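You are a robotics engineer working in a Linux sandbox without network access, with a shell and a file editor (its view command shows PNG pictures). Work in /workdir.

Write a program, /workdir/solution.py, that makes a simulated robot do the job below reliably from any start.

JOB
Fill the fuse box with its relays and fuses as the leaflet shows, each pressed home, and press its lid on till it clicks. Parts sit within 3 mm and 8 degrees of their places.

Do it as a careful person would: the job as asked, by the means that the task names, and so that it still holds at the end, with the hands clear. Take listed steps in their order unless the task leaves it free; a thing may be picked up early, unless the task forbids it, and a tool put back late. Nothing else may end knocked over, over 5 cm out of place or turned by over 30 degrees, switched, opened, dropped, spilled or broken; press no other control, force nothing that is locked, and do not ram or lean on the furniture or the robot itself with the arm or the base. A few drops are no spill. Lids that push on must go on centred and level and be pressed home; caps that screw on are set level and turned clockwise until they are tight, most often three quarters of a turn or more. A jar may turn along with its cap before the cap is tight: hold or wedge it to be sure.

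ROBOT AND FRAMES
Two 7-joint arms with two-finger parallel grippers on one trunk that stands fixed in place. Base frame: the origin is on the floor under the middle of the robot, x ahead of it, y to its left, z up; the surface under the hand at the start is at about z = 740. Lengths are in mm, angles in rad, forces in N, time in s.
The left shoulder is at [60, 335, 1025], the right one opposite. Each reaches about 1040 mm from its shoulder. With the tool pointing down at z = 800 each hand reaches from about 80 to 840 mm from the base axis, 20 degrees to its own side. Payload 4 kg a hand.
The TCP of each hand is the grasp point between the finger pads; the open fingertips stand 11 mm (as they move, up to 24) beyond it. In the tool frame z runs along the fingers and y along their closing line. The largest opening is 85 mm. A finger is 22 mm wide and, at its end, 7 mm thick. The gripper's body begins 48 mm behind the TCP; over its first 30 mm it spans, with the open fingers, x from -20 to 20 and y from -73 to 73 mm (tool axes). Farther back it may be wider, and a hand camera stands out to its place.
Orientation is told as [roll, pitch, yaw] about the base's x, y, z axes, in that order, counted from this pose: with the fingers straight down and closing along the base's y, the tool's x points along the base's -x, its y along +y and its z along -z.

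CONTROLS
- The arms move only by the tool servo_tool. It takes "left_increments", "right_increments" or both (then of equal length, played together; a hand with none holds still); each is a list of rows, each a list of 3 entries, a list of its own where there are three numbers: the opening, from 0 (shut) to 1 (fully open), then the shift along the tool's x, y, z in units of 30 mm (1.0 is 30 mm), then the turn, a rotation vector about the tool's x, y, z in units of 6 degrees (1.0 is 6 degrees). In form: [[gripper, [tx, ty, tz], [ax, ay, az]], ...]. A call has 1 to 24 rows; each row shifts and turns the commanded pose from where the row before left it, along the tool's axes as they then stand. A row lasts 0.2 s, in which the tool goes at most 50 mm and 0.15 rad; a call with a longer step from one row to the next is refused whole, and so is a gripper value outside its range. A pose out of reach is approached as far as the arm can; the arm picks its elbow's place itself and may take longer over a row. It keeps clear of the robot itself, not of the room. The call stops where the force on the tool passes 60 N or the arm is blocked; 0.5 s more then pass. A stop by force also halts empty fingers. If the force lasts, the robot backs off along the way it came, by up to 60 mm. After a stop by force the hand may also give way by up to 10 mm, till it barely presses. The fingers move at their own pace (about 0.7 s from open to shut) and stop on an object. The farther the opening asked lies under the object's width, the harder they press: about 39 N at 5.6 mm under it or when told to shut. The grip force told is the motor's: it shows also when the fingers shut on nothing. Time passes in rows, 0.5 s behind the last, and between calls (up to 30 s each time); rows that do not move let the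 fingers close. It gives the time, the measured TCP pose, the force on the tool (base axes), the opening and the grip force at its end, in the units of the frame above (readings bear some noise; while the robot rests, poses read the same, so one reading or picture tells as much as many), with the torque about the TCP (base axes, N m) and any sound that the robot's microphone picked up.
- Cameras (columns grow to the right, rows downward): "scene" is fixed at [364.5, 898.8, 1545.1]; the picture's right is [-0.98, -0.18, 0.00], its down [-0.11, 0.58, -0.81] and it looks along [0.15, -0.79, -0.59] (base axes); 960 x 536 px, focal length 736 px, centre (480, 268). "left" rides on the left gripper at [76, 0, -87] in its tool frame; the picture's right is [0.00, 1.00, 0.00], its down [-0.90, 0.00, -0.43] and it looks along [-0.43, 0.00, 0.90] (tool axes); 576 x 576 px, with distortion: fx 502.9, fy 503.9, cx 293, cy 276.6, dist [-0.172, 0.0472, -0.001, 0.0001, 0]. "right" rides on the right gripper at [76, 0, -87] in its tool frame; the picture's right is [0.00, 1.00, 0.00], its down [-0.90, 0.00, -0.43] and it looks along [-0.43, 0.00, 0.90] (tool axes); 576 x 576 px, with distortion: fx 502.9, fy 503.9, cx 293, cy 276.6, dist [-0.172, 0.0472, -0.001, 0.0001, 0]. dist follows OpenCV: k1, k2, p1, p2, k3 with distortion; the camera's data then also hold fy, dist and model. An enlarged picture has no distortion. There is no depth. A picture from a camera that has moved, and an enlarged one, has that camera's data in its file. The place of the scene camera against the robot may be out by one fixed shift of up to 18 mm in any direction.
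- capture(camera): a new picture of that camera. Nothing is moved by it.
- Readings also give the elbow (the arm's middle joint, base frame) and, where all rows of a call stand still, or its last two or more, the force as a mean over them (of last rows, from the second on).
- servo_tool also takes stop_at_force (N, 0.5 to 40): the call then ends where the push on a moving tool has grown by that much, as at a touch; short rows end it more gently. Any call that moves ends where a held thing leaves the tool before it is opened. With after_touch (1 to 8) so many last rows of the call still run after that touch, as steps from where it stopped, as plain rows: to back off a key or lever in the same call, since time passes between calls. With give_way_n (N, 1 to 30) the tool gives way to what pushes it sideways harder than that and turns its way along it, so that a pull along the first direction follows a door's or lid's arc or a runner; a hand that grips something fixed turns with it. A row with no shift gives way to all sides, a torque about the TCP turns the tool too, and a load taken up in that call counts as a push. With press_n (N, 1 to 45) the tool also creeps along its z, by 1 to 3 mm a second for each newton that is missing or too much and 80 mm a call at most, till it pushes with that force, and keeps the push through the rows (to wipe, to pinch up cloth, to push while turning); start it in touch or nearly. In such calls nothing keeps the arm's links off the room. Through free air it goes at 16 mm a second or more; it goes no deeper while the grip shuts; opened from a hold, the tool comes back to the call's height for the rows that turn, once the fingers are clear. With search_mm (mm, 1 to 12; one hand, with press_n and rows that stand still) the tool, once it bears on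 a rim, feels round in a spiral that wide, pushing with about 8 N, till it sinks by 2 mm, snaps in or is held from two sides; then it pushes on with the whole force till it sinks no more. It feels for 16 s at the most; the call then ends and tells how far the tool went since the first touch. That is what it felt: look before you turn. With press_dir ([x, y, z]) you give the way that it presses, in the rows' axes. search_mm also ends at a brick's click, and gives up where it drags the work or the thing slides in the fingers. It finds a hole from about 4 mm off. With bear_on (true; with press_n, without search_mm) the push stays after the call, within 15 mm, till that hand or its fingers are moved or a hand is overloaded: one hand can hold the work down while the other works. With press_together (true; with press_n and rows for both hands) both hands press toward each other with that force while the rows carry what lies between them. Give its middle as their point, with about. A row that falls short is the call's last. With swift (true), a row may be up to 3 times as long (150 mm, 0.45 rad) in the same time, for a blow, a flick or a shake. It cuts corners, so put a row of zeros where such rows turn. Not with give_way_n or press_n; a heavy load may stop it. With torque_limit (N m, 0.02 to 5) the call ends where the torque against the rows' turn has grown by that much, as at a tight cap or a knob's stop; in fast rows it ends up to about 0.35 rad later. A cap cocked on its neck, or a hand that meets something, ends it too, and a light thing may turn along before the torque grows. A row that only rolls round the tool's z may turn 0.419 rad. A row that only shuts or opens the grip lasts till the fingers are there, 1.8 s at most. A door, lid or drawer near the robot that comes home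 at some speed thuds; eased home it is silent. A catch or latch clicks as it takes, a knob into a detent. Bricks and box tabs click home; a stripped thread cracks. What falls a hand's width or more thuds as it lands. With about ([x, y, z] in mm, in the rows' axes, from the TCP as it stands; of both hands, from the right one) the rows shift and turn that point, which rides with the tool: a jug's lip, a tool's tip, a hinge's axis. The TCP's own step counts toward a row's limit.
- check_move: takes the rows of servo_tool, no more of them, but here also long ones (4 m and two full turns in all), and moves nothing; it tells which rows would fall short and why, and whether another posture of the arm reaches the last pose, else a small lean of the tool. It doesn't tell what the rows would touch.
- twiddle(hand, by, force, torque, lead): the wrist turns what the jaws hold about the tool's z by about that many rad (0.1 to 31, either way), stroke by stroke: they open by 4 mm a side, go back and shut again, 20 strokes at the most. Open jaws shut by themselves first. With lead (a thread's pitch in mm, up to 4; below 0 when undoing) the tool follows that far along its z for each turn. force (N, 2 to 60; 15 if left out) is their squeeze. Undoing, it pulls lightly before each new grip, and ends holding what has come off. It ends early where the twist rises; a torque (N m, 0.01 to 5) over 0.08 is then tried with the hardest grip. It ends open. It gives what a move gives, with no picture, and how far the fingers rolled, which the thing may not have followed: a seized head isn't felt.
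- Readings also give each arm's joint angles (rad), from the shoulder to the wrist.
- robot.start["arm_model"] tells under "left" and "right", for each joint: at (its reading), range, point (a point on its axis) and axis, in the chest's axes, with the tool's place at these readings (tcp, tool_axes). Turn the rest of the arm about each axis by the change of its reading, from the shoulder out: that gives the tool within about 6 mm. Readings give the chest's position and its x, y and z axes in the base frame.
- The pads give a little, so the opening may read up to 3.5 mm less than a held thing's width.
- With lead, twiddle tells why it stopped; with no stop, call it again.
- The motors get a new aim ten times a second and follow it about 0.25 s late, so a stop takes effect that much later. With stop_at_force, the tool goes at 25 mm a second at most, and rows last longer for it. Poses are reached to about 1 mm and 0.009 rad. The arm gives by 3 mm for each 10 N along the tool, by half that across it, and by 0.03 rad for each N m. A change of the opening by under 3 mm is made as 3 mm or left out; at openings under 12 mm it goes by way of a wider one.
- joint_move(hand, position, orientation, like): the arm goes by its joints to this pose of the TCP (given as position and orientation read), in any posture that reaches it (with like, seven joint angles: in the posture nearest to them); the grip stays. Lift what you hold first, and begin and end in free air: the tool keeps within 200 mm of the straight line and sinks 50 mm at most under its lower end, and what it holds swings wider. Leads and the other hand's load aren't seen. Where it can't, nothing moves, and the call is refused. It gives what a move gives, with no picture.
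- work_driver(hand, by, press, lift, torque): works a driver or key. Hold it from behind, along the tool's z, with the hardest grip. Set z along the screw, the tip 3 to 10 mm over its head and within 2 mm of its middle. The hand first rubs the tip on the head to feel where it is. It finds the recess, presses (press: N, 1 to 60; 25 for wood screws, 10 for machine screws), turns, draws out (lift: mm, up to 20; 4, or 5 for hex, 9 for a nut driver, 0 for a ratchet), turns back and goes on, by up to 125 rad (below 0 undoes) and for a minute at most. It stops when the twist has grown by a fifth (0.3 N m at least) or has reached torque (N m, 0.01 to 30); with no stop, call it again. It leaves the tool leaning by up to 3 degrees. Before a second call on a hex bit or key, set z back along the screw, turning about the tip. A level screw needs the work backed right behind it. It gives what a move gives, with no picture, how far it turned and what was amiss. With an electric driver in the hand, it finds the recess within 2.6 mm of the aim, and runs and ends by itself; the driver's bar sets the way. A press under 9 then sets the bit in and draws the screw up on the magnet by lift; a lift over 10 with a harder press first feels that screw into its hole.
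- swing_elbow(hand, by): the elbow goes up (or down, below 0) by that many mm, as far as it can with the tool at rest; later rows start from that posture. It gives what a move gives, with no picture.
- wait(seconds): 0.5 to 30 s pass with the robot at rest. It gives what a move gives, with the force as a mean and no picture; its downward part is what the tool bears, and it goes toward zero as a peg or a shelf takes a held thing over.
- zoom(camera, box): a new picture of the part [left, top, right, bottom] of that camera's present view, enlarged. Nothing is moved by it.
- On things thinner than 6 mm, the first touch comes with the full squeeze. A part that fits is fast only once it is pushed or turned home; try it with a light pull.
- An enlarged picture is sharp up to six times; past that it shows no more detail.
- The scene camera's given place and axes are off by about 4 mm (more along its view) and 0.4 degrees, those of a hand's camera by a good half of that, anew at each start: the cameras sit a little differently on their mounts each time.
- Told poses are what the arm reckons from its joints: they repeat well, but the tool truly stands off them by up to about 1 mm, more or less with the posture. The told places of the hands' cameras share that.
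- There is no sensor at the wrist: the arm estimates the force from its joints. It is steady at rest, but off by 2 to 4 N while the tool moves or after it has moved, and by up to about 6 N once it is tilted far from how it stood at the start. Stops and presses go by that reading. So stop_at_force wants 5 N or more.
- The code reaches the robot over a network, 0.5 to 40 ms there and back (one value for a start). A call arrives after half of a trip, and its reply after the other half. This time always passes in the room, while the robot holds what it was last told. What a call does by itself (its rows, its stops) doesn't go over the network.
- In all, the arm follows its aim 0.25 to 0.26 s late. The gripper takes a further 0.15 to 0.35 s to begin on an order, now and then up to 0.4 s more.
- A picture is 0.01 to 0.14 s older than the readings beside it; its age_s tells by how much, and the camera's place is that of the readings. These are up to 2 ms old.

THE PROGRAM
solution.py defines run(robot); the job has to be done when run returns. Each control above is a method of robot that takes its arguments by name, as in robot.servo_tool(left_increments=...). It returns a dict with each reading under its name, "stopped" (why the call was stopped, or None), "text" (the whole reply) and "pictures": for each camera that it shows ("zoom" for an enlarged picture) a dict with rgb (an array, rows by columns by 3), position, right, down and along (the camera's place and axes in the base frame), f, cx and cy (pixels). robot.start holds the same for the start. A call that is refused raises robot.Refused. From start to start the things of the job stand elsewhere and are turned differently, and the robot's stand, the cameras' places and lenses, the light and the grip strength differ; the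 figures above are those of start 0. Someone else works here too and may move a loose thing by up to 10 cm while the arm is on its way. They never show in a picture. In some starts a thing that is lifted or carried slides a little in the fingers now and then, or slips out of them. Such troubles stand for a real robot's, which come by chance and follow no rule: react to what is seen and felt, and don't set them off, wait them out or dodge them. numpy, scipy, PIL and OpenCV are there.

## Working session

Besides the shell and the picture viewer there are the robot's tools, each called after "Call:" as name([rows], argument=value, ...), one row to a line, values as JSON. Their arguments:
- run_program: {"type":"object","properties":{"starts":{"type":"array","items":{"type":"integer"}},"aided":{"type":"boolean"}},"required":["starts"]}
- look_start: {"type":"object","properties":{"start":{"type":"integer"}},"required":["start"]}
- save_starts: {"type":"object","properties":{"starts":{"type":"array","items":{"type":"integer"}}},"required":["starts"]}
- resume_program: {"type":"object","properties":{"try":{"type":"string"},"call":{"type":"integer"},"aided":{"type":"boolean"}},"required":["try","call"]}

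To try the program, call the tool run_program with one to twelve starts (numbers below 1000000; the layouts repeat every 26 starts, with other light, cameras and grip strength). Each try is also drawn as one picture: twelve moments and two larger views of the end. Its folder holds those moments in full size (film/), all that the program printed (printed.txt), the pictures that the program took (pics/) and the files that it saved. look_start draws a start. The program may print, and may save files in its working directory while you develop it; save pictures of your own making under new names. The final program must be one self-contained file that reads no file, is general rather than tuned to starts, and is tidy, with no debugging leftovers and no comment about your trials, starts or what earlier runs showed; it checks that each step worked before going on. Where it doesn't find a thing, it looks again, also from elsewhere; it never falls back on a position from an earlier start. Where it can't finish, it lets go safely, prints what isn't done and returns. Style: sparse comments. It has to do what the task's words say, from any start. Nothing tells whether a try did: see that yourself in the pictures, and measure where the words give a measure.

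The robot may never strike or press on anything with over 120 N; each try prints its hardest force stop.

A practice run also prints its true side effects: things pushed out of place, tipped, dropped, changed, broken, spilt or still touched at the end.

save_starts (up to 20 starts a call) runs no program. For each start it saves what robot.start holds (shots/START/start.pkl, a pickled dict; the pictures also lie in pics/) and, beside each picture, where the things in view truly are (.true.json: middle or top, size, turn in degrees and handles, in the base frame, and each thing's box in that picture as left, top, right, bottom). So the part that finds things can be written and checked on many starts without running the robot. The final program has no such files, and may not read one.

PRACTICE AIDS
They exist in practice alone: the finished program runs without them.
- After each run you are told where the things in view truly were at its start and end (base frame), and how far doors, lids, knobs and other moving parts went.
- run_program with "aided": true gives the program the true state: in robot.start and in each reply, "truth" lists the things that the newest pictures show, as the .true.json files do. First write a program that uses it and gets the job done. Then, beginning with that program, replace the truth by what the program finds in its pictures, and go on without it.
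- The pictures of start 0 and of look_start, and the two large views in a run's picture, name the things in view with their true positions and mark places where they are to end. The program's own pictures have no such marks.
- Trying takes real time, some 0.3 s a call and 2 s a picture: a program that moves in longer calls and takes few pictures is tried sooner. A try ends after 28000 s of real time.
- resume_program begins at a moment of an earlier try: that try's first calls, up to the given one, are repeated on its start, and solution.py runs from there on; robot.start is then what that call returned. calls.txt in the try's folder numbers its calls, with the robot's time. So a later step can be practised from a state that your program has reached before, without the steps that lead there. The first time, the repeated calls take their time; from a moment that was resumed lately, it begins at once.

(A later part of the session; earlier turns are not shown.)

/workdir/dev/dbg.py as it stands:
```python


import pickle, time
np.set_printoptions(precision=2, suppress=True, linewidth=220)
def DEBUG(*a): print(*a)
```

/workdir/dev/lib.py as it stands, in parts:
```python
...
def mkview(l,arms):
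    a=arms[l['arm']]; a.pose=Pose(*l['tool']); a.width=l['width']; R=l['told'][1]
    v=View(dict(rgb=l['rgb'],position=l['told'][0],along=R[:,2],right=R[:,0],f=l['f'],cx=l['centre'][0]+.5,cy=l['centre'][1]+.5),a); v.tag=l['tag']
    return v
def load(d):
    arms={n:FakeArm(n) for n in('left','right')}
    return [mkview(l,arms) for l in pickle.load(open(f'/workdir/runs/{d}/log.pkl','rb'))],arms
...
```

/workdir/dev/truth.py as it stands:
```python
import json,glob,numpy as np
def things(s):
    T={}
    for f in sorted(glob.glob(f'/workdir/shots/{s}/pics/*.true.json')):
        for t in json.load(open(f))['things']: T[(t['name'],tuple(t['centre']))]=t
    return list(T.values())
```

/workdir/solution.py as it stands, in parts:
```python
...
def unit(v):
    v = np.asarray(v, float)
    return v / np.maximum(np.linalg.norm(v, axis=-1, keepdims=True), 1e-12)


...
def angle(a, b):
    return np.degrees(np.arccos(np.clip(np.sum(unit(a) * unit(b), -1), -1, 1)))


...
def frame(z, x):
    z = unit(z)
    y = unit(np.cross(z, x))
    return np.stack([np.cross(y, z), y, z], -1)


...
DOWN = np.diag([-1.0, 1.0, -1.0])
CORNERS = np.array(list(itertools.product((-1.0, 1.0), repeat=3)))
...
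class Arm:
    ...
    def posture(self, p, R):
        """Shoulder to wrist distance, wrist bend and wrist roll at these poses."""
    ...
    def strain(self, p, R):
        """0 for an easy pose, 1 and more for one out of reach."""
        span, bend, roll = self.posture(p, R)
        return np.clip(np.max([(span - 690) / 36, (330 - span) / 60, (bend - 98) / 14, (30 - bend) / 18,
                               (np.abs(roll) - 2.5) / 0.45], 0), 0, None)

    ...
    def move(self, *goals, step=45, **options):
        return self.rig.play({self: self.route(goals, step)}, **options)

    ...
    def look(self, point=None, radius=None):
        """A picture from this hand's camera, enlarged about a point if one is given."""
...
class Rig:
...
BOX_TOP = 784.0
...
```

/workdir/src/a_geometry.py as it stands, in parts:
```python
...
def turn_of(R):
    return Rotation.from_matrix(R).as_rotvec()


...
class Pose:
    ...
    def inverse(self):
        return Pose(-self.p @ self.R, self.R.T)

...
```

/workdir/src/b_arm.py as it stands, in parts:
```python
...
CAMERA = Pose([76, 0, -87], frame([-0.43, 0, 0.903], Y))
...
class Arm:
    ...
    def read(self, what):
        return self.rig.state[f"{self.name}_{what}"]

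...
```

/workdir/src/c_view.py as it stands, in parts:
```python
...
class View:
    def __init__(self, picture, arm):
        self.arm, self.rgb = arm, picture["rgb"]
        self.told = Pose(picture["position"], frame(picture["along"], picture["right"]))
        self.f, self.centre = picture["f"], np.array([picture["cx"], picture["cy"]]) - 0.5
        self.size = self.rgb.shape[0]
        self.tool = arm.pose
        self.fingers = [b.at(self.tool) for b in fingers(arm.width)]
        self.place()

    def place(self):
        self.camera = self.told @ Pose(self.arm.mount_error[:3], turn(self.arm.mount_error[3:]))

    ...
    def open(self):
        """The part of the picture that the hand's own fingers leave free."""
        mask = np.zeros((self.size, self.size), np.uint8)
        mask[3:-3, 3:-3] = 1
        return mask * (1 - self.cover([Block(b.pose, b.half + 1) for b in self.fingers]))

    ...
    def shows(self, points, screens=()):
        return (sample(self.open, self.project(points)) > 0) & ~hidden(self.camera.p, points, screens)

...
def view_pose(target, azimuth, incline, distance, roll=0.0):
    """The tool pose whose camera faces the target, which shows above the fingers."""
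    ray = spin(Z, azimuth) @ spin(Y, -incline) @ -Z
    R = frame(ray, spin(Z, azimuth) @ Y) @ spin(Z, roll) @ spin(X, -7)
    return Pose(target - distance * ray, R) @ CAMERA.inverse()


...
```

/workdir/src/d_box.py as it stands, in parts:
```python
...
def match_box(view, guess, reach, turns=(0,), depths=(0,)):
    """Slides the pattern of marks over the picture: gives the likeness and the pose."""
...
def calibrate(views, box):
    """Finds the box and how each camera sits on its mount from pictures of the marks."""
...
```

View /workdir/view/a.png

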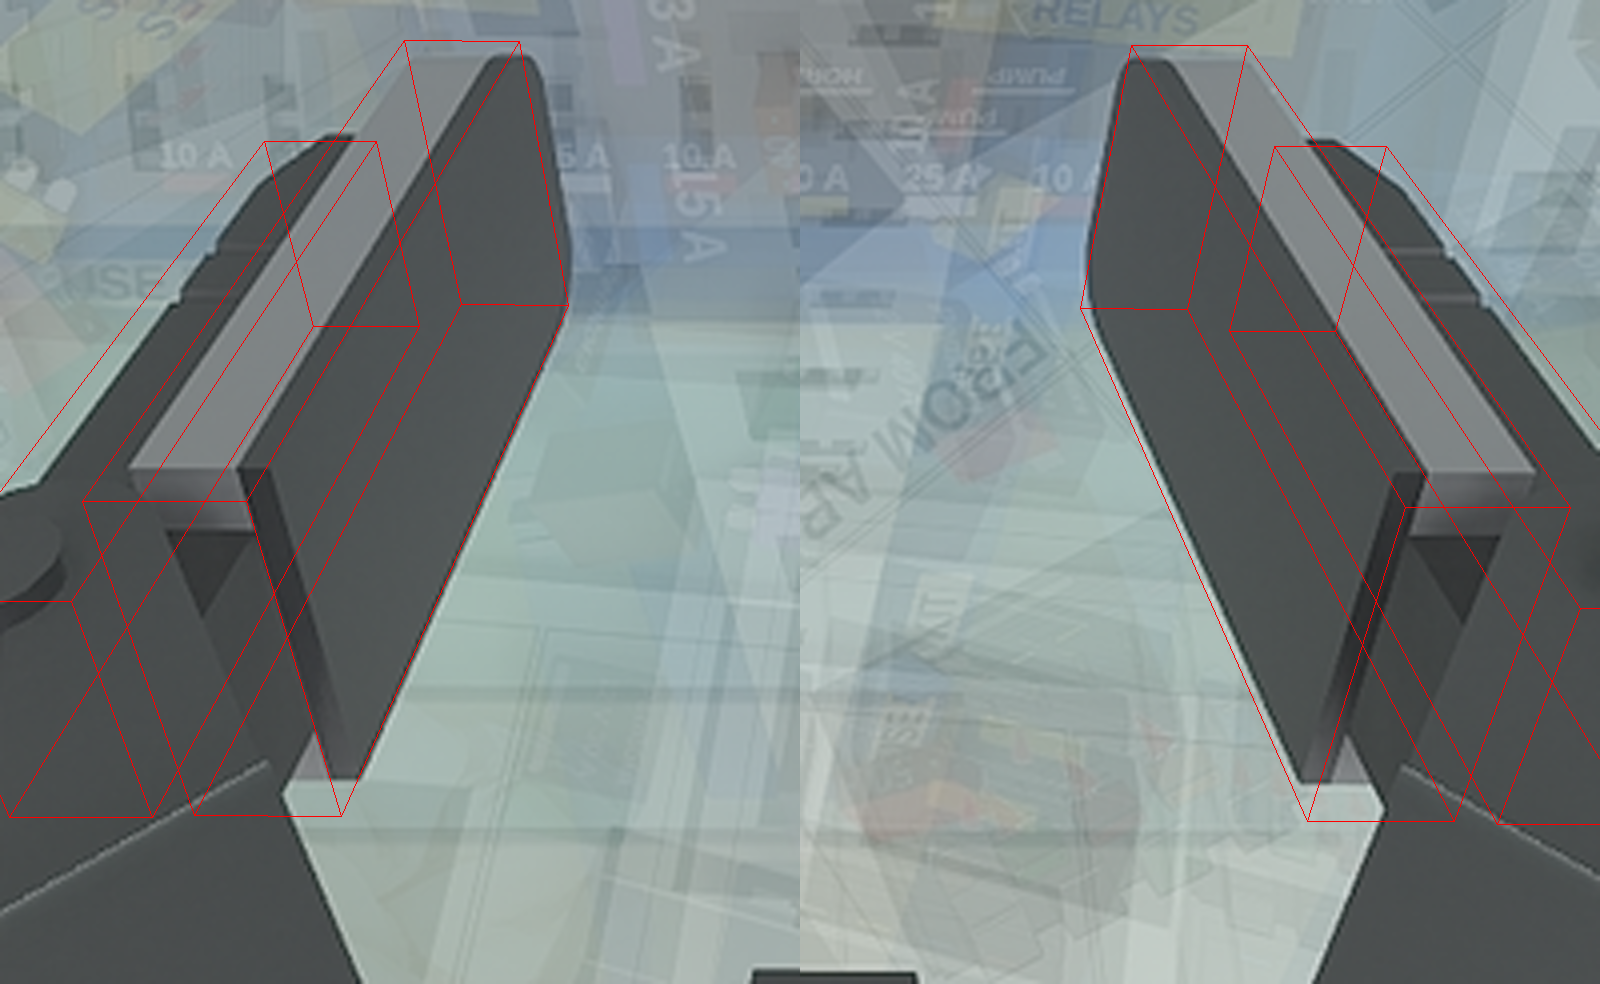

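```bash
cd /workdir; cat > /tmp/t.py <<'E'
exec(open('/workdir/dev/lib.py').read())
for d in (8,21,14,0):
    V,arms=load(f'016_start{d}')
    if d==8:
      for v in V:
        c=v.tool.inverse()@v.told; print(v.arm.name,c.p,turn_of(CAMERA.R.T@c.R)*1e3)
    l,box=match_box(V[0],Pose([620,-150,784]),200,(0,)); calibrate(V,box)
    for a in arms.values():
        a.mount_error=np.zeros(6); W=[v for v in V if v.arm is a]; c=W[0].tool.inverse()@W[0].told
        for v in W: v.told=v.tool@c; v.place()
    calibrate(V,box)
E
python /tmp/t.py
```

```text
right [ 76.18  -0.42 -86.45] [-1.87  0.45  0.53]
left [ 74.8   -0.78 -87.  ] [-1.12  0.03  0.27]
right [ 75.73  -0.47 -86.75] [-1.4   1.21  0.64]
right [ 75.5   -0.44 -86.8 ] [-0.18  1.43  1.58]
right [ 76.11  -0.1  -86.57] [-1.21 -0.32  0.1 ]
right [ 75.89  -0.31 -86.55] [-2.27  1.28  0.52]
right [ 75.45   0.49 -86.66] [ 0.07 -0.83  0.73]
right [ 75.47   0.2  -86.71] [ 0.37 -0.19 -0.18]
right [ 76.11   0.41 -86.83] [-0.72 -0.58 -0.7 ]
right [ 76.08   0.02 -86.83] [-0.68 -0.35 -2.2 ]
right [ 76.04   0.19 -86.62] [-0.66 -1.23 -0.5 ]
left [ 74.94  -0.56 -86.93] [-1.71  0.27 -0.66]
left [ 75.02  -0.6  -86.62] [-1.66  0.7   1.26]
left [ 75.12   0.24 -86.52] [-1.53 -0.99  0.71]
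left [ 75.18   0.8  -86.64] [0.5  0.23 1.  ]
left [ 75.67   0.73 -86.81] [1.32 0.13 0.23]
left [ 76.41   0.19 -86.79] [ 0.9  -0.57 -0.75]
left [ 76.38   0.32 -86.92] [ 0.53 -1.17 -0.02]
left [ 75.04  -0.65 -86.84] [-1.54  0.25 -0.62]
calibration [647.86 -90.47 782.9 ] [-0.04 -0.03  0.35] [('left', array([ -0.01,  -2.03,   3.23,  -8.04, -10.63,   3.14])), ('right', array([ 0.  , -3.04,  0.61, -0.36, -2.  , -0.03]))] [('r', 268, 0.34), ('r', 310, 0.19), ('r', 301, 0.44), ('r', 244, 0.32), ('r', 309, 0.2), ('r', 233, 0.25), ('r', 246, 0.35), ('r', 284, 0.26), ('r', 218, 0.38), ('r', 310, 0.29), ('l', 269, 0.52), ('l', 265, 0.87), ('l', 292, 0.75)]
calibration [647.69 -90.28 783.31] [-0.04 -0.01  1.43] [('left', array([-0.56, -1.64,  3.11, -5.71, -4.65,  2.16])), ('right', array([ 0.27, -2.21,  0.29,  1.47, -2.11, -0.97]))] [('r', 268, 0.31), ('r', 310, 0.23), ('r', 301, 0.26), ('r', 247, 0.33), ('r', 309, 0.29), ('r', 230, 0.26), ('r', 246, 0.38), ('r', 284, 0.22), ('r', 218, 0.43), ('r', 310, 0.17), ('l', 268, 0.48), ('l', 262, 0.63), ('l', 292, 0.41)]
calibration [650.08 -88.32 784.25] [ 0.01 -0.02  3.73] [('left', array([-0.11,  1.2 , -1.31, 10.27,  8.61, -4.93])), ('right', array([-0.86, -1.9 ,  4.39,  4.83,  0.12, -2.36]))] [('r', 186, 0.65), ('r', 310, 0.22), ('r', 296, 0.16), ('r', 243, 0.34), ('r', 302, 0.38), ('r', 233, 0.23), ('r', 293, 0.34), ('r', 281, 0.23), ('r', 216, 0.39), ('r', 303, 0.2), ('l', 278, 0.42), ('l', 273, 0.83), ('l', 295, 0.69)]
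calibration [649.53 -88.94 784.81] [ 0.   -0.02  2.25] [('left', array([ 0.52, -0.09, -2.66,  4.67,  0.44, -1.19])), ('right', array([-1.58, -2.25,  4.15,  5.13,  0.62, -2.16]))] [('r', 186, 0.64), ('r', 310, 0.17), ('r', 295, 0.17), ('r', 242, 0.34), ('r', 305, 0.31), ('r', 230, 0.2), ('r', 294, 0.25), ('r', 281, 0.22), ('r', 216, 0.23), ('r', 303, 0.29), ('l', 277, 0.29), ('l', 265, 0.31), ('l', 292, 0.33)]
calibration [ 599.33 -239.52  785.33] [ 0.01 -0.05  0.37] [('left', array([-0.51, -2.07, -7.53,  1.57, -3.72, -2.72])), ('right', array([-0.6 ,  1.46, -1.24,  6.32,  3.  ,  5.96]))] [('r', 158, 0.63), ('r', 264, 0.24), ('r', 282, 0.23), ('r', 204, 0.47), ('r', 180, 0.31), ('r', 191, 0.26), ('r', 200, 0.32), ('r', 233, 0.32), ('r', 191, 0.33), ('r', 300, 0.28), ('l', 299, 0.3), ('l', 295, 0.28), ('l', 309, 0.25)]
calibration [ 599.48 -239.41  784.06] [ 0.   -0.03  0.53] [('left', array([-0.1 , -3.1 , -5.6 ,  5.19, -0.89, -4.15])), ('right', array([-0.49,  1.09,  0.05,  5.88,  3.71,  6.  ]))] [('r', 158, 0.64), ('r', 264, 0.24), ('r', 282, 0.25), ('r', 197, 0.5), ('r', 181, 0.32), ('r', 194, 0.28), ('r', 203, 0.42), ('r', 234, 0.26), ('r', 190, 0.25), ('r', 301, 0.22), ('l', 300, 0.27), ('l', 295, 0.27), ('l', 309, 0.32)]
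calibration [ 598.59 -189.41  783.53] [0.   0.   1.51] [('left', array([2.17, 0.16, 0.45, 1.79, 4.18, 0.21])), ('right', array([-0.59, -0.35, -0.05,  2.25,  0.07, -2.51]))] [('r', 272, 0.25), ('r', 310, 0.11), ('r', 295, 0.19), ('r', 273, 0.23), ('r', 204, 0.2), ('r', 242, 0.23), ('r', 254, 0.22), ('r', 255, 0.21), ('r', 216, 0.22), ('r', 310, 0.22), ('l', 304, 0.31), ('l', 300, 0.34), ('l', 310, 0.27)]
calibration [ 598.65 -189.64  784.41] [-0.   -0.    0.23] [('left', array([ 2.42,  0.96, -0.77, -0.35,  2.05,  1.51])), ('right', array([-0.74,  0.8 , -0.66,  4.41,  0.01, -1.61]))] [('r', 272, 0.24), ('r', 310, 0.14), ('r', 295, 0.13), ('r', 274, 0.22), ('r', 204, 0.17), ('r', 243, 0.21), ('r', 256, 0.23), ('r', 255, 0.16), ('r', 217, 0.16), ('r', 310, 0.15), ('l', 305, 0.18), ('l', 300, 0.18), ('l', 310, 0.19)]
```

```bash
cd /workdir; python - <<'E'
s=open('src/c_view.py').read()
s=s.replace('''        self.told = Pose(picture["position"], frame(picture["along"], picture["right"]))
''','')
s=s.replace("self.camera = self.told @ Pose(","self.camera = self.tool @ CAMERA @ Pose(")
open('src/c_view.py','w').write(s)
s=open('dev/lib.py').read()
s=s.replace("; R=l['told'][1]","").replace("position=l['told'][0],along=R[:,2],right=R[:,0],","")
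open('dev/lib.py','w').write(s)
E
cat > dev/dbg.py <<'E'


import pickle, time, sys
np.set_printoptions(precision=2, suppress=True, linewidth=220)
OUT = None
def DEBUG(*a):
    print(*a, file=OUT or sys.stdout, flush=True)
LOG = []
def keep(view, tag):
    LOG.append(dict(tag=tag, arm=view.arm.name, rgb=view.rgb, f=view.f, centre=view.centre, tool=(view.tool.p, view.tool.R), width=view.arm.width))
    return view
E
cat > dev/s1.py <<'E'


SURVEY = {"right": [(0, 0, 0, 18.5, 190), (-90, -100, 0, 20, 350), (70, -80, 0, 28, 350), (0, 0, -90, 18.5, 190), (60, -120, 180, 3, 350),
                    (60, 90, 180, 3, 340), (40, 70, 90, 25, 330), (-90, 100, 90, 28, 340), (0, 0, 90, 30, 200)],
          "left": [(-110, 240, 0, 22, 350), (70, 250, 0, 30, 350), (0, 30, -30, 42, 270), (70, 290, 180, 5, 330), (-70, 210, 180, 18, 330), 
                   (60, 230, -80, 25, 330), (-100, 220, -80, 25, 330), (0, 30, -90, 30, 290), (0, 30, -60, 30, 240)]}
class Spy:
    def __init__(s, r): s.r = r
    def __getattr__(s, k): return getattr(s.r, k)
    def zoom(s, **k):
        a = s.r.zoom(**k); s.truth = a.get('truth'); return a
def run(robot):
    global OUT; OUT = open('debug.txt', 'w')
    robot = Spy(robot); rig = Rig(robot)
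    v = keep(rig.right.look(), 'first')
    _, box = match_box(v, Pose([620, -150, BOX_TOP]), 200, range(-12, 13, 3))
    views = [v, keep(rig.left.look(), 'first')]
    parked = {rig.left: Pose([400, 330, 980], DOWN), rig.right: Pose([400, -380, 980], DOWN)}
    rig.left.move(parked[rig.left])
    seen = {}
    for arm in (rig.right, rig.left):
        for k, (dx, dy, az, inc, d) in enumerate(SURVEY[arm.name]):
            options = [(view_pose(box([dx, dy, -14]), az, inc, d, roll), abs(roll) / 400) for roll in ((0, 45, -45, 90, -90, 180) if k < 8 or arm is rig.right else (90, -90, -135))]
            pose = min(options, key=lambda o: arm.strain(o[0].p, o[0].R) + o[1])[0]
            ok = arm.move(pose, settle=2)
            DEBUG(arm.name, k, ok, rig.state['time'], pose.p, np.array(arm.posture(pose.p, pose.R)), arm.read('joint angles'))
            v = keep(arm.look(), 'survey'); views.append(v)
            for t in list(robot.truth):
                c = np.array(t['centre'])
                if 'fuse box' in t['name'] or not v.shows(c + CORNERS * 12).all(): continue
                ray = unit(v.camera.p - c); old = seen.setdefault((t['name'], tuple((c / 8).round())), [])
                if angle(ray, Z) < 42 and sum(o[0] is arm for o in old) < 2 + (len(old) < 3) and all(angle(ray, o[1]) > 18 for o in old if o[0] is arm):
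                    old.append((arm, ray)); keep(arm.look(c, 36), ('part', t))
        arm.move(arm.aim + [0, 0, max(0, 950 - arm.aim.p[2])], parked[arm])
    pickle.dump(LOG, open('log.pkl', 'wb'))
    box = calibrate(views, box)
E
cat src/*.py dev/dbg.py dev/s1.py > solution.py
```

```text
(no output)
```

Call:
run_program(starts=[0,1,2,3,4,5,6,7,8,9,10,11], aided=true)

```text
start 0: the program ran to its end; ended at 64 s after 100 calls; force stops 0; side effects: none; picture: runs/017_start0/film.png
truly, at the start (base frame, mm): black cube relay middle [742.0, -131.0, 754.0], turned 63.0 degrees; green cube relay middle [737.0, 131.0, 754.0], turned -18.0 degrees; black cube relay middle [717.0, -45.0, 762.0], turned 9.0 degrees; grey cube relay middle [663.0, 78.0, 772.0], turned -90.0 degrees; blue slim relay middle [738.0, -226.0, 748.0], turned 87.0 degrees; brown slim relay middle [711.0, 21.0, 756.0], turned 9.0 degrees; large orange fuse middle [604.0, 58.0, 765.0], turned -90.0 degrees; large red fuse middle [496.0, 154.0, 752.0], turned 34.0 degrees; large green fuse middle [600.0, 177.0, 749.0], turned 114.0 degrees; small red fuse middle [590.0, -59.0, 751.0], turned -79.0 degrees; small blue fuse middle [506.0, 93.0, 751.0], turned -137.0 degrees; small yellow fuse middle [519.0, -58.0, 751.0], turned -31.0 degrees; small white fuse middle [541.0, 187.0, 743.0], turned 141.0 degrees; small red fuse middle [482.0, -138.0, 743.0], turned -96.0 degrees; small purple fuse middle [450.0, -9.0, 743.0], turned 81.0 degrees; small blue fuse middle [486.0, -112.0, 746.0], turned 140.0 degrees
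truly, at the end (base frame, mm): black cube relay middle [742.0, -131.0, 754.0], turned 63.0 degrees; green cube relay middle [737.0, 131.0, 754.0], turned -18.0 degrees; black cube relay middle [717.0, -45.0, 762.0], turned 9.0 degrees; grey cube relay middle [663.0, 78.0, 772.0], turned -90.0 degrees; blue slim relay middle [738.0, -226.0, 748.0], turned 87.0 degrees; brown slim relay middle [711.0, 21.0, 756.0], turned 9.0 degrees; large orange fuse middle [604.0, 58.0, 765.0], turned -90.0 degrees; large red fuse middle [496.0, 154.0, 752.0], turned 34.0 degrees; large green fuse middle [600.0, 177.0, 749.0], turned 114.0 degrees; small red fuse middle [590.0, -59.0, 751.0], turned -79.0 degrees; small blue fuse middle [506.0, 93.0, 751.0], turned -137.0 degrees; small yellow fuse middle [519.0, -58.0, 751.0], turned -31.0 degrees; small white fuse middle [541.0, 187.0, 743.0], turned 141.0 degrees; small red fuse middle [482.0, -138.0, 743.0], turned -96.0 degrees; small purple fuse middle [450.0, -9.0, 743.0], turned 81.0 degrees; small blue fuse middle [486.0, -112.0, 746.0], turned 140.0 degrees

start 1: the program ran to its end; ended at 65 s after 94 calls; force stops 0; side effects: none; picture: runs/017_start1/film.png
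truly, at the start (base frame, mm): black cube relay middle [796.0, 13.0, 754.0], turned 1.0 degrees; green cube relay middle [784.0, 221.0, 756.0], turned 11.0 degrees; black cube relay middle [796.0, 98.0, 754.0], turned -167.0 degrees; grey cube relay middle [780.0, 269.0, 758.0], turned 13.0 degrees; blue slim relay middle [758.0, -48.0, 756.0], turned 24.0 degrees; brown slim relay middle [655.0, 116.0, 772.0], turned -90.0 degrees; large orange fuse middle [538.0, 211.0, 750.0], turned 140.0 degrees; large red fuse middle [679.0, 291.0, 744.0], turned 48.0 degrees; large green fuse middle [654.0, 196.0, 765.0], turned -90.0 degrees; small red fuse middle [556.0, 163.0, 751.0], turned 26.0 degrees; small blue fuse middle [496.0, 185.0, 743.0], turned -130.0 degrees; small yellow fuse middle [525.0, -10.0, 743.0], turned -166.0 degrees; small white fuse middle [513.0, 123.0, 743.0], turned 34.0 degrees; small red fuse middle [646.0, 40.0, 751.0], turned 79.0 degrees; small purple fuse middle [633.0, 280.0, 743.0], turned 163.0 degrees; small blue fuse middle [528.0, 146.0, 743.0], turned -161.0 degrees
truly, at the end (base frame, mm): black cube relay middle [796.0, 13.0, 754.0], turned 1.0 degrees; green cube relay middle [784.0, 221.0, 756.0], turned 11.0 degrees; black cube relay middle [796.0, 98.0, 754.0], turned -167.0 degrees; grey cube relay middle [780.0, 269.0, 758.0], turned 13.0 degrees; blue slim relay middle [758.0, -48.0, 756.0], turned 24.0 degrees; brown slim relay middle [655.0, 116.0, 772.0], turned -90.0 degrees; large orange fuse middle [538.0, 211.0, 750.0], turned 140.0 degrees; large red fuse middle [679.0, 291.0, 744.0], turned 48.0 degrees; large green fuse middle [654.0, 196.0, 765.0], turned -90.0 degrees; small red fuse middle [556.0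, 163.0, 751.0], turned 26.0 degrees; small blue fuse middle [496.0, 185.0, 743.0], turned -130.0 degrees; small yellow fuse middle [525.0, -10.0, 743.0], turned -166.0 degrees; small white fuse middle [513.0, 123.0, 743.0], turned 34.0 degrees; small red fuse middle [646.0, 40.0, 751.0], turned 79.0 degrees; small purple fuse middle [633.0, 280.0, 743.0], turned 163.0 degrees; small blue fuse middle [528.0, 146.0, 743.0], turned -161.0 degrees

start 2: the program ran to its end; ended at 66 s after 101 calls; force stops 0; side effects: none; picture: runs/017_start2/film.png
truly, at the start (base frame, mm): black cube relay middle [739.0, -122.0, 754.0], turned 39.0 degrees; green cube relay middle [705.0, 192.0, 762.0], turned 7.0 degrees; black cube relay middle [746.0, -9.0, 754.0], turned -169.0 degrees; grey cube relay middle [711.0, 93.0, 762.0], turned -8.0 degrees; blue slim relay middle [697.0, -6.0, 756.0], turned 29.0 degrees; brown slim relay middle [631.0, -17.0, 756.0], turned -176.0 degrees; large orange fuse middle [518.0, -14.0, 752.0], turned 140.0 degrees; large red fuse middle [468.0, 265.0, 744.0], turned 99.0 degrees; large green fuse middle [502.0, 75.0, 752.0], turned 107.0 degrees; small red fuse middle [482.0, -34.0, 743.0], turned -57.0 degrees; small blue fuse middle [459.0, 210.0, 743.0], turned -33.0 degrees; small yellow fuse middle [457.0, 154.0, 743.0], turned -107.0 degrees; small white fuse middle [481.0, 115.0, 743.0], turned 129.0 degrees; small red fuse middle [471.0, 29.0, 743.0], turned -2.0 degrees; small purple fuse middle [588.0, 19.0, 768.0], turned -77.0 degrees; small blue fuse middle [504.0, 163.0, 751.0], turned -166.0 degrees
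truly, at the end (base frame, mm): black cube relay middle [739.0, -122.0, 754.0], turned 39.0 degrees; green cube relay middle [705.0, 192.0, 762.0], turned 7.0 degrees; black cube relay middle [746.0, -9.0, 754.0], turned -169.0 degrees; grey cube relay middle [711.0, 93.0, 762.0], turned -8.0 degrees; blue slim relay middle [697.0, -6.0, 756.0], turned 29.0 degrees; brown slim relay middle [631.0, -17.0, 756.0], turned -176.0 degrees; large orange fuse middle [518.0, -14.0, 752.0], turned 140.0 degrees; large red fuse middle [468.0, 265.0, 744.0], turned 99.0 degrees; large green fuse middle [502.0, 75.0, 752.0], turned 107.0 degrees; small red fuse middle [482.0, -34.0, 743.0], turned -57.0 degrees; small blue fuse middle [459.0, 210.0, 743.0], turned -33.0 degrees; small yellow fuse middle [457.0, 154.0, 743.0], turned -107.0 degrees; small white fuse middle [481.0, 115.0, 743.0], turned 129.0 degrees; small red fuse middle [471.0, 29.0, 743.0], turned -2.0 degrees; small purple fuse middle [588.0, 19.0, 768.0], turned -77.0 degrees; small blue fuse middle [504.0, 163.0, 751.0], turned -166.0 degrees

start 3: the program ran to its end; ended at 66 s after 96 calls; force stops 0; side effects: none; picture: runs/017_start3/film.png
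truly, at the start (base frame, mm): black cube relay middle [734.0, -151.0, 754.0], turned -111.0 degrees; green cube relay middle [735.0, 111.0, 758.0], turned 32.0 degrees; black cube relay middle [760.0, -95.0, 754.0], turned 97.0 degrees; grey cube relay middle [663.0, 78.0, 772.0], turned -90.0 degrees; blue slim relay middle [722.0, 14.0, 754.0], turned 0.0 degrees; brown slim relay middle [710.0, -94.0, 756.0], turned -19.0 degrees; large orange fuse middle [477.0, -87.0, 747.0], turned 122.0 degrees; large red fuse middle [358.0, 94.0, 744.0], turned 160.0 degrees; large green fuse middle [604.0, 96.0, 765.0], turned -90.0 degrees; small red fuse middle [600.0, 190.0, 743.0], turned 38.0 degrees; small blue fuse middle [507.0, 145.0, 751.0], turned 179.0 degrees; small yellow fuse middle [480.0, 76.0, 743.0], turned -158.0 degrees; small white fuse middle [454.0, 80.0, 743.0], turned 121.0 degrees; small red fuse middle [545.0, -70.0, 751.0], turned -139.0 degrees; small purple fuse middle [480.0, 107.0, 743.0], turned 75.0 degrees; small blue fuse middle [447.0, 8.0, 743.0], turned -4.0 degrees
truly, at the end (base frame, mm): black cube relay middle [734.0, -151.0, 754.0], turned -111.0 degrees; green cube relay middle [735.0, 111.0, 758.0], turned 32.0 degrees; black cube relay middle [760.0, -95.0, 754.0], turned 97.0 degrees; grey cube relay middle [663.0, 78.0, 772.0], turned -90.0 degrees; blue slim relay middle [722.0, 14.0, 754.0], turned 0.0 degrees; brown slim relay middle [710.0, -94.0, 756.0], turned -19.0 degrees; large orange fuse middle [477.0, -87.0, 747.0], turned 122.0 degrees; large red fuse middle [358.0, 94.0, 744.0], turned 160.0 degrees; large green fuse middle [604.0, 96.0, 765.0], turned -90.0 degrees; small red fuse middle [600.0,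 190.0, 743.0], turned 38.0 degrees; small blue fuse middle [507.0, 145.0, 751.0], turned 179.0 degrees; small yellow fuse middle [480.0, 76.0, 743.0], turned -158.0 degrees; small white fuse middle [454.0, 80.0, 743.0], turned 121.0 degrees; small red fuse middle [545.0, -70.0, 751.0], turned -139.0 degrees; small purple fuse middle [480.0, 107.0, 743.0], turned 75.0 degrees; small blue fuse middle [447.0, 8.0, 743.0], turned -4.0 degrees

start 4: the program ran to its end; ended at 65 s after 99 calls; force stops 0; side effects: none; picture: runs/017_start4/film.png
truly, at the start (base frame, mm): black cube relay middle [737.0, -45.0, 754.0], turned 143.0 degrees; green cube relay middle [708.0, 46.0, 762.0], turned -9.0 degrees; black cube relay middle [744.0, -128.0, 758.0], turned 95.0 degrees; grey cube relay middle [667.0, 188.0, 756.0], turned 101.0 degrees; blue slim relay middle [704.0, -22.0, 756.0], turned 29.0 degrees; brown slim relay middle [645.0, -63.0, 756.0], turned -173.0 degrees; large orange fuse middle [502.0, 145.0, 752.0], turned -154.0 degrees; large red fuse middle [500.0, -13.0, 752.0], turned 15.0 degrees; large green fuse middle [446.0, -122.0, 744.0], turned 128.0 degrees; small red fuse middle [603.0, 57.0, 757.0], turned -3.0 degrees; small blue fuse middle [454.0, 127.0, 743.0], turned -80.0 degrees; small yellow fuse middle [511.0, -56.0, 751.0], turned -142.0 degrees; small white fuse middle [497.0, 88.0, 751.0], turned 35.0 degrees; small red fuse middle [451.0, 31.0, 743.0], turned -9.0 degrees; small purple fuse middle [486.0, 19.0, 749.0], turned 174.0 degrees; small blue fuse middle [517.0, 183.0, 743.0], turned 48.0 degrees
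truly, at the end (base frame, mm): black cube relay middle [737.0, -45.0, 754.0], turned 143.0 degrees; green cube relay middle [708.0, 46.0, 762.0], turned -9.0 degrees; black cube relay middle [744.0, -128.0, 758.0], turned 95.0 degrees; grey cube relay middle [667.0, 188.0, 756.0], turned 101.0 degrees; blue slim relay middle [704.0, -22.0, 756.0], turned 29.0 degrees; brown slim relay middle [645.0, -63.0, 756.0], turned -173.0 degrees; large orange fuse middle [502.0, 145.0, 752.0], turned -154.0 degrees; large red fuse middle [500.0, -13.0, 752.0], turned 15.0 degrees; large green fuse middle [446.0, -122.0, 744.0], turned 128.0 degrees; small red fuse middle [603.0, 57.0, 757.0], turned -3.0 degrees; small blue fuse middle [454.0, 127.0, 743.0], turned -80.0 degrees; small yellow fuse middle [511.0, -56.0, 751.0], turned -142.0 degrees; small white fuse middle [497.0, 88.0, 751.0], turned 35.0 degrees; small red fuse middle [451.0, 31.0, 743.0], turned -9.0 degrees; small purple fuse middle [486.0, 19.0, 749.0], turned 174.0 degrees; small blue fuse middle [517.0, 183.0, 743.0], turned 48.0 degrees

start 5: the program ran to its end; ended at 63 s after 97 calls; force stops 0; side effects: none; picture: runs/017_start5/film.png
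truly, at the start (base frame, mm): black cube relay middle [781.0, -154.0, 758.0], turned -2.0 degrees; green cube relay middle [701.0, 206.0, 758.0], turned 146.0 degrees; black cube relay middle [803.0, -57.0, 754.0], turned 31.0 degrees; grey cube relay middle [754.0, 113.0, 762.0], turned 12.0 degrees; blue slim relay middle [678.0, -65.0, 756.0], turned -104.0 degrees; brown slim relay middle [655.0, 16.0, 772.0], turned -90.0 degrees; large orange fuse middle [437.0, 76.0, 744.0], turned -89.0 degrees; large red fuse middle [552.0, 36.0, 752.0], turned 3.0 degrees; large green fuse middle [583.0, -68.0, 752.0], turned 102.0 degrees; small red fuse middle [499.0, -53.0, 743.0], turned -1.0 degrees; small blue fuse middle [595.0, 181.0, 743.0], turned 31.0 degrees; small yellow fuse middle [564.0, -9.0, 751.0], turned -14.0 degrees; small white fuse middle [551.0, 155.0, 751.0], turned 157.0 degrees; small red fuse middle [688.0, 177.0, 743.0], turned -136.0 degrees; small purple fuse middle [620.0, 186.0, 743.0], turned -152.0 degrees; small blue fuse middle [503.0, 23.0, 743.0], turned 148.0 degrees
truly, at the end (base frame, mm): black cube relay middle [781.0, -154.0, 758.0], turned -2.0 degrees; green cube relay middle [701.0, 206.0, 758.0], turned 146.0 degrees; grey cube relay middle [754.0, 113.0, 762.0], turned 12.0 degrees; blue slim relay middle [678.0, -65.0, 756.0], turned -104.0 degrees; brown slim relay middle [655.0, 16.0, 772.0], turned -90.0 degrees; large orange fuse middle [437.0, 76.0, 744.0], turned -89.0 degrees; large red fuse middle [552.0, 36.0, 752.0], turned 3.0 degrees; large green fuse middle [583.0, -68.0, 752.0], turned 102.0 degrees; small red fuse middle [499.0, -53.0, 743.0], turned -1.0 degrees; small blue fuse middle [595.0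, 181.0, 743.0], turned 31.0 degrees; small yellow fuse middle [564.0, -9.0, 751.0], turned -14.0 degrees; small white fuse middle [551.0, 155.0, 751.0], turned 157.0 degrees; small red fuse middle [688.0, 177.0, 743.0], turned -136.0 degrees; small purple fuse middle [620.0, 186.0, 743.0], turned -152.0 degrees; small blue fuse middle [503.0, 23.0, 743.0], turned 148.0 degrees; fuse box lid middle [641.0, -450.0, 775.0], turned 151.0 degrees

start 6: the program ran to its end; ended at 61 s after 94 calls; force stops 0; side effects: none; picture: runs/017_start6/film.png
truly, at the start (base frame, mm): black cube relay middle [798.0, 80.0, 754.0], turned -148.0 degrees; green cube relay middle [792.0, 137.0, 754.0], turned -152.0 degrees; black cube relay middle [794.0, -86.0, 754.0], turned 37.0 degrees; grey cube relay middle [713.0, 128.0, 772.0], turned -90.0 degrees; blue slim relay middle [759.0, -164.0, 756.0], turned -4.0 degrees; brown slim relay middle [795.0, -27.0, 748.0], turned 39.0 degrees; large orange fuse middle [621.0, 222.0, 747.0], turned -179.0 degrees; large red fuse middle [689.0, 234.0, 744.0], turned -126.0 degrees; large green fuse middle [399.0, 123.0, 744.0], turned -11.0 degrees; small red fuse middle [535.0, 30.0, 753.0], turned 112.0 degrees; small blue fuse middle [526.0, 80.0, 743.0], turned -133.0 degrees; small yellow fuse middle [548.0, 50.0, 751.0], turned 24.0 degrees; small white fuse middle [504.0, 92.0, 743.0], turned 126.0 degrees; small red fuse middle [560.0, 130.0, 751.0], turned 143.0 degrees; small purple fuse middle [567.0, 222.0, 746.0], turned 60.0 degrees; small blue fuse middle [535.0, -32.0, 743.0], turned -82.0 degrees
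truly, at the end (base frame, mm): black cube relay middle [798.0, 80.0, 754.0], turned -148.0 degrees; green cube relay middle [792.0, 137.0, 754.0], turned -152.0 degrees; black cube relay middle [794.0, -86.0, 754.0], turned 37.0 degrees; grey cube relay middle [713.0, 128.0, 772.0], turned -90.0 degrees; blue slim relay middle [759.0, -164.0, 756.0], turned -4.0 degrees; brown slim relay middle [795.0, -27.0, 748.0], turned 39.0 degrees; large orange fuse middle [621.0, 222.0, 747.0], turned -179.0 degrees; large red fuse middle [689.0, 234.0, 744.0], turned -126.0 degrees; large green fuse middle [399.0, 123.0, 744.0], turned -11.0 degrees; small red fuse middle [535.0, 30.0, 753.0], turned 112.0 degrees; small blue fuse middle [526.0, 80.0, 743.0], turned -133.0 degrees; small yellow fuse middle [548.0, 50.0, 751.0], turned 24.0 degrees; small white fuse middle [504.0, 92.0, 743.0], turned 126.0 degrees; small red fuse middle [560.0, 130.0, 751.0], turned 143.0 degrees; small purple fuse middle [567.0, 222.0, 746.0], turned 60.0 degrees; small blue fuse middle [535.0, -32.0, 743.0], turned -82.0 degrees

start 7: the program ran to its end; ended at 74 s after 98 calls; force stops 0; side effects: none; picture: runs/017_start7/film.png
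truly, at the start (base frame, mm): black cube relay middle [712.0, 50.0, 762.0], turned 14.0 degrees; green cube relay middle [722.0, 171.0, 760.0], turned 0.0 degrees; black cube relay middle [748.0, -69.0, 754.0], turned 34.0 degrees; grey cube relay middle [718.0, 248.0, 762.0], turned -18.0 degrees; blue slim relay middle [707.0, -20.0, 756.0], turned 5.0 degrees; brown slim relay middle [730.0, 95.0, 748.0], turned 100.0 degrees; large orange fuse middle [495.0, 108.0, 754.0], turned -93.0 degrees; large red fuse middle [473.0, 218.0, 746.0], turned 53.0 degrees; large green fuse middle [635.0, 280.0, 747.0], turned -136.0 degrees; small red fuse middle [503.0, 242.0, 751.0], turned -99.0 degrees; small blue fuse middle [550.0, 281.0, 743.0], turned 167.0 degrees; small yellow fuse middle [479.0, -43.0, 743.0], turned -99.0 degrees; small white fuse middle [474.0, 137.0, 743.0], turned -43.0 degrees; small red fuse middle [468.0, -25.0, 743.0], turned 93.0 degrees; small purple fuse middle [590.0, 279.0, 743.0], turned -74.0 degrees; small blue fuse middle [506.0, 294.0, 743.0], turned 59.0 degrees
truly, at the end (base frame, mm): black cube relay middle [712.0, 50.0, 762.0], turned 14.0 degrees; green cube relay middle [722.0, 171.0, 760.0], turned 0.0 degrees; black cube relay middle [748.0, -69.0, 754.0], turned 34.0 degrees; grey cube relay middle [718.0, 248.0, 762.0], turned -18.0 degrees; blue slim relay middle [707.0, -20.0, 756.0], turned 5.0 degrees; brown slim relay middle [730.0, 95.0, 748.0], turned 100.0 degrees; large orange fuse middle [495.0, 108.0, 754.0], turned -93.0 degrees; large red fuse middle [473.0, 218.0, 746.0], turned 53.0 degrees; large green fuse middle [635.0, 280.0, 747.0], turned -136.0 degrees; small red fuse middle [503.0, 242.0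, 751.0], turned -99.0 degrees; small blue fuse middle [550.0, 281.0, 743.0], turned 167.0 degrees; small yellow fuse middle [479.0, -43.0, 743.0], turned -99.0 degrees; small white fuse middle [474.0, 137.0, 743.0], turned -43.0 degrees; small red fuse middle [468.0, -25.0, 743.0], turned 93.0 degrees; small purple fuse middle [590.0, 279.0, 743.0], turned -74.0 degrees; small blue fuse middle [506.0, 294.0, 743.0], turned 59.0 degrees

start 8: the program ran to its end; ended at 66 s after 100 calls; force stops 0; side effects: none; picture: runs/017_start8/film.png
truly, at the start (base frame, mm): black cube relay middle [683.0, 34.0, 762.0], turned -60.0 degrees; green cube relay middle [713.0, 228.0, 772.0], turned -90.0 degrees; black cube relay middle [793.0, 130.0, 754.0], turned -132.0 degrees; grey cube relay middle [775.0, 242.0, 760.0], turned 9.0 degrees; blue slim relay middle [809.0, 64.0, 748.0], turned 84.0 degrees; brown slim relay middle [801.0, -31.0, 748.0], turned 79.0 degrees; large orange fuse middle [529.0, 43.0, 747.0], turned -23.0 degrees; large red fuse middle [595.0, 283.0, 747.0], turned -132.0 degrees; large green fuse middle [539.0, 173.0, 750.0], turned -177.0 degrees; small red fuse middle [535.0, 203.0, 746.0], turned -45.0 degrees; small blue fuse middle [511.0, 275.0, 743.0], turned -48.0 degrees; small yellow fuse middle [551.0, 239.0, 751.0], turned 174.0 degrees; small white fuse middle [539.0, -44.0, 747.0], turned -180.0 degrees; small red fuse middle [503.0, -4.0, 743.0], turned -54.0 degrees; small purple fuse middle [565.0, 115.0, 751.0], turned 93.0 degrees; small blue fuse middle [654.0, 236.0, 759.0], turned -1.0 degrees
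truly, at the end (base frame, mm): black cube relay middle [683.0, 34.0, 762.0], turned -60.0 degrees; green cube relay middle [713.0, 228.0, 772.0], turned -90.0 degrees; black cube relay middle [793.0, 130.0, 754.0], turned -132.0 degrees; grey cube relay middle [775.0, 242.0, 760.0], turned 9.0 degrees; blue slim relay middle [809.0, 64.0, 748.0], turned 84.0 degrees; brown slim relay middle [801.0, -31.0, 748.0], turned 79.0 degrees; large orange fuse middle [529.0, 43.0, 747.0], turned -23.0 degrees; large red fuse middle [595.0, 283.0, 747.0], turned -132.0 degrees; large green fuse middle [539.0, 173.0, 750.0], turned -177.0 degrees; small red fuse middle [535.0, 203.0, 746.0], turned -45.0 degrees; small blue fuse middle [511.0, 275.0, 743.0], turned -48.0 degrees; small yellow fuse middle [551.0, 239.0, 751.0], turned 174.0 degrees; small white fuse middle [539.0, -44.0, 747.0], turned -180.0 degrees; small red fuse middle [503.0, -4.0, 743.0], turned -54.0 degrees; small purple fuse middle [565.0, 115.0, 751.0], turned 93.0 degrees; small blue fuse middle [654.0, 236.0, 759.0], turned -1.0 degrees

start 9: the program ran to its end; ended at 76 s after 93 calls; force stops 0; side effects: none; picture: runs/017_start9/film.png
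truly, at the start (base frame, mm): black cube relay middle [740.0, 98.0, 754.0], turned 16.0 degrees; green cube relay middle [730.0, 214.0, 756.0], turned 16.0 degrees; black cube relay middle [737.0, -63.0, 754.0], turned 97.0 degrees; grey cube relay middle [660.0, 279.0, 756.0], turned 87.0 degrees; blue slim relay middle [741.0, -19.0, 748.0], turned 92.0 degrees; brown slim relay middle [700.0, 123.0, 756.0], turned -86.0 degrees; large orange fuse middle [525.0, 274.0, 750.0], turned -101.0 degrees; large red fuse middle [581.0, 281.0, 748.0], turned -45.0 degrees; large green fuse middle [394.0, 70.0, 744.0], turned 36.0 degrees; small red fuse middle [449.0, 45.0, 743.0], turned -145.0 degrees; small blue fuse middle [626.0, 282.0, 743.0], turned 61.0 degrees; small yellow fuse middle [467.0, 235.0, 743.0], turned -64.0 degrees; small white fuse middle [453.0, 267.0, 743.0], turned -39.0 degrees; small red fuse middle [504.0, 180.0, 751.0], turned -144.0 degrees; small purple fuse middle [510.0, 138.0, 751.0], turned 25.0 degrees; small blue fuse middle [466.0, 76.0, 743.0], turned -143.0 degrees
truly, at the end (base frame, mm): black cube relay middle [740.0, 98.0, 754.0], turned 16.0 degrees; green cube relay middle [730.0, 214.0, 756.0], turned 16.0 degrees; black cube relay middle [737.0, -63.0, 754.0], turned 97.0 degrees; grey cube relay middle [660.0, 279.0, 756.0], turned 87.0 degrees; blue slim relay middle [741.0, -19.0, 748.0], turned 92.0 degrees; brown slim relay middle [700.0, 123.0, 756.0], turned -86.0 degrees; large orange fuse middle [525.0, 274.0, 750.0], turned -101.0 degrees; large red fuse middle [581.0, 281.0, 748.0], turned -45.0 degrees; large green fuse middle [394.0, 70.0, 744.0], turned 36.0 degrees; small red fuse middle [449.0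, 45.0, 743.0], turned -145.0 degrees; small blue fuse middle [626.0, 282.0, 743.0], turned 61.0 degrees; small yellow fuse middle [467.0, 235.0, 743.0], turned -64.0 degrees; small white fuse middle [453.0, 267.0, 743.0], turned -39.0 degrees; small red fuse middle [504.0, 180.0, 751.0], turned -144.0 degrees; small purple fuse middle [510.0, 138.0, 751.0], turned 25.0 degrees; small blue fuse middle [466.0, 76.0, 743.0], turned -143.0 degrees

start 10: the program ran to its end; ended at 74 s after 99 calls; force stops 0; side effects: none; picture: runs/017_start10/film.png
truly, at the start (base frame, mm): black cube relay middle [713.0, 128.0, 772.0], turned -90.0 degrees; green cube relay middle [768.0, 149.0, 762.0], turned 0.0 degrees; black cube relay middle [796.0, -3.0, 754.0], turned 82.0 degrees; grey cube relay middle [713.0, 178.0, 772.0], turned -90.0 degrees; blue slim relay middle [767.0, 57.0, 756.0], turned 0.0 degrees; brown slim relay middle [790.0, -56.0, 748.0], turned -71.0 degrees; large orange fuse middle [451.0, 123.0, 744.0], turned -148.0 degrees; large red fuse middle [551.0, 178.0, 752.0], turned -14.0 degrees; large green fuse middle [630.0, 288.0, 744.0], turned -60.0 degrees; small red fuse middle [513.0, 290.0, 743.0], turned -102.0 degrees; small blue fuse middle [522.0, 150.0, 743.0], turned 21.0 degrees; small yellow fuse middle [499.0, -16.0, 743.0], turned -150.0 degrees; small white fuse middle [655.0, 228.0, 768.0], turned 43.0 degrees; small red fuse middle [549.0, -28.0, 751.0], turned 164.0 degrees; small purple fuse middle [515.0, 85.0, 743.0], turned 111.0 degrees; small blue fuse middle [553.0, 81.0, 751.0], turned -2.0 degrees
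truly, at the end (base frame, mm): black cube relay middle [713.0, 128.0, 772.0], turned -90.0 degrees; green cube relay middle [768.0, 149.0, 762.0], turned 0.0 degrees; black cube relay middle [796.0, -3.0, 754.0], turned 82.0 degrees; grey cube relay middle [713.0, 178.0, 772.0], turned -90.0 degrees; blue slim relay middle [767.0, 57.0, 756.0], turned 0.0 degrees; brown slim relay middle [790.0, -56.0, 748.0], turned -71.0 degrees; large red fuse middle [551.0, 178.0, 752.0], turned -14.0 degrees; large green fuse middle [630.0, 288.0, 744.0], turned -60.0 degrees; small red fuse middle [513.0, 290.0, 743.0], turned -102.0 degrees; small blue fuse middle [522.0, 150.0, 743.0], turned 21.0 degrees; small yellow fuse middle [499.0, -16.0, 743.0], turned -150.0 degrees; small white fuse middle [655.0, 228.0, 768.0], turned 43.0 degrees; small red fuse middle [549.0, -28.0, 751.0], turned 164.0 degrees; fuse box lid middle [723.0, -354.0, 775.0], turned -171.0 degrees; open fuse box middle [655.0, -90.0, 766.0], turned -90.0 degrees; return label middle [650.0, 660.0, 815.0], turned -90.0 degrees

start 11: the program ran to its end; ended at 64 s after 99 calls; force stops 0; side effects: none; picture: runs/017_start11/film.png
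truly, at the start (base frame, mm): black cube relay middle [718.0, 20.0, 762.0], turned -11.0 degrees; green cube relay middle [663.0, 228.0, 772.0], turned -90.0 degrees; black cube relay middle [757.0, -146.0, 754.0], turned -100.0 degrees; grey cube relay middle [710.0, 193.0, 762.0], turned 3.0 degrees; blue slim relay middle [729.0, 87.0, 748.0], turned 130.0 degrees; brown slim relay middle [729.0, -31.0, 748.0], turned -91.0 degrees; large orange fuse middle [491.0, 176.0, 752.0], turned 78.0 degrees; large red fuse middle [396.0, 14.0, 744.0], turned 34.0 degrees; large green fuse middle [340.0, 164.0, 744.0], turned -15.0 degrees; small red fuse middle [454.0, 165.0, 743.0], turned -2.0 degrees; small blue fuse middle [507.0, 69.0, 751.0], turned 48.0 degrees; small yellow fuse middle [458.0, 255.0, 743.0], turned -4.0 degrees; small white fuse middle [460.0, -14.0, 743.0], turned -46.0 degrees; small red fuse middle [476.0, 14.0, 743.0], turned -129.0 degrees; small purple fuse middle [511.0, 245.0, 751.0], turned 156.0 degrees; small blue fuse middle [529.0, 278.0, 743.0], turned 98.0 degrees
truly, at the end (base frame, mm): black cube relay middle [718.0, 20.0, 762.0], turned -11.0 degrees; green cube relay middle [663.0, 228.0, 772.0], turned -90.0 degrees; black cube relay middle [757.0, -146.0, 754.0], turned -100.0 degrees; grey cube relay middle [710.0, 193.0, 762.0], turned 3.0 degrees; blue slim relay middle [729.0, 87.0, 748.0], turned 130.0 degrees; brown slim relay middle [729.0, -31.0, 748.0], turned -91.0 degrees; large orange fuse middle [491.0, 176.0, 752.0], turned 78.0 degrees; large red fuse middle [396.0, 14.0, 744.0], turned 34.0 degrees; large green fuse middle [340.0, 164.0, 744.0], turned -15.0 degrees; small red fuse middle [454.0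, 165.0, 743.0], turned -2.0 degrees; small blue fuse middle [507.0, 69.0, 751.0], turned 48.0 degrees; small yellow fuse middle [458.0, 255.0, 743.0], turned -4.0 degrees; small white fuse middle [460.0, -14.0, 743.0], turned -46.0 degrees; small red fuse middle [476.0, 14.0, 743.0], turned -129.0 degrees; small purple fuse middle [511.0, 245.0, 751.0], turned 156.0 degrees; small blue fuse middle [529.0, 278.0, 743.0], turned 98.0 degrees
```

```bash
cd /workdir; grep -c False runs/017*/debug.txt; du -sh runs; df -h . | tail -1
```

```text
runs/017_start0/debug.txt:0
runs/017_start1/debug.txt:0
runs/017_start10/debug.txt:0
runs/017_start11/debug.txt:0
runs/017_start2/debug.txt:0
runs/017_start3/debug.txt:0
runs/017_start4/debug.txt:0
runs/017_start5/debug.txt:0
runs/017_start6/debug.txt:0
runs/017_start7/debug.txt:0
runs/017_start8/debug.txt:0
runs/017_start9/debug.txt:0
1.6G	runs
/dev/vda        252G  3.1G   79G   4% /
```

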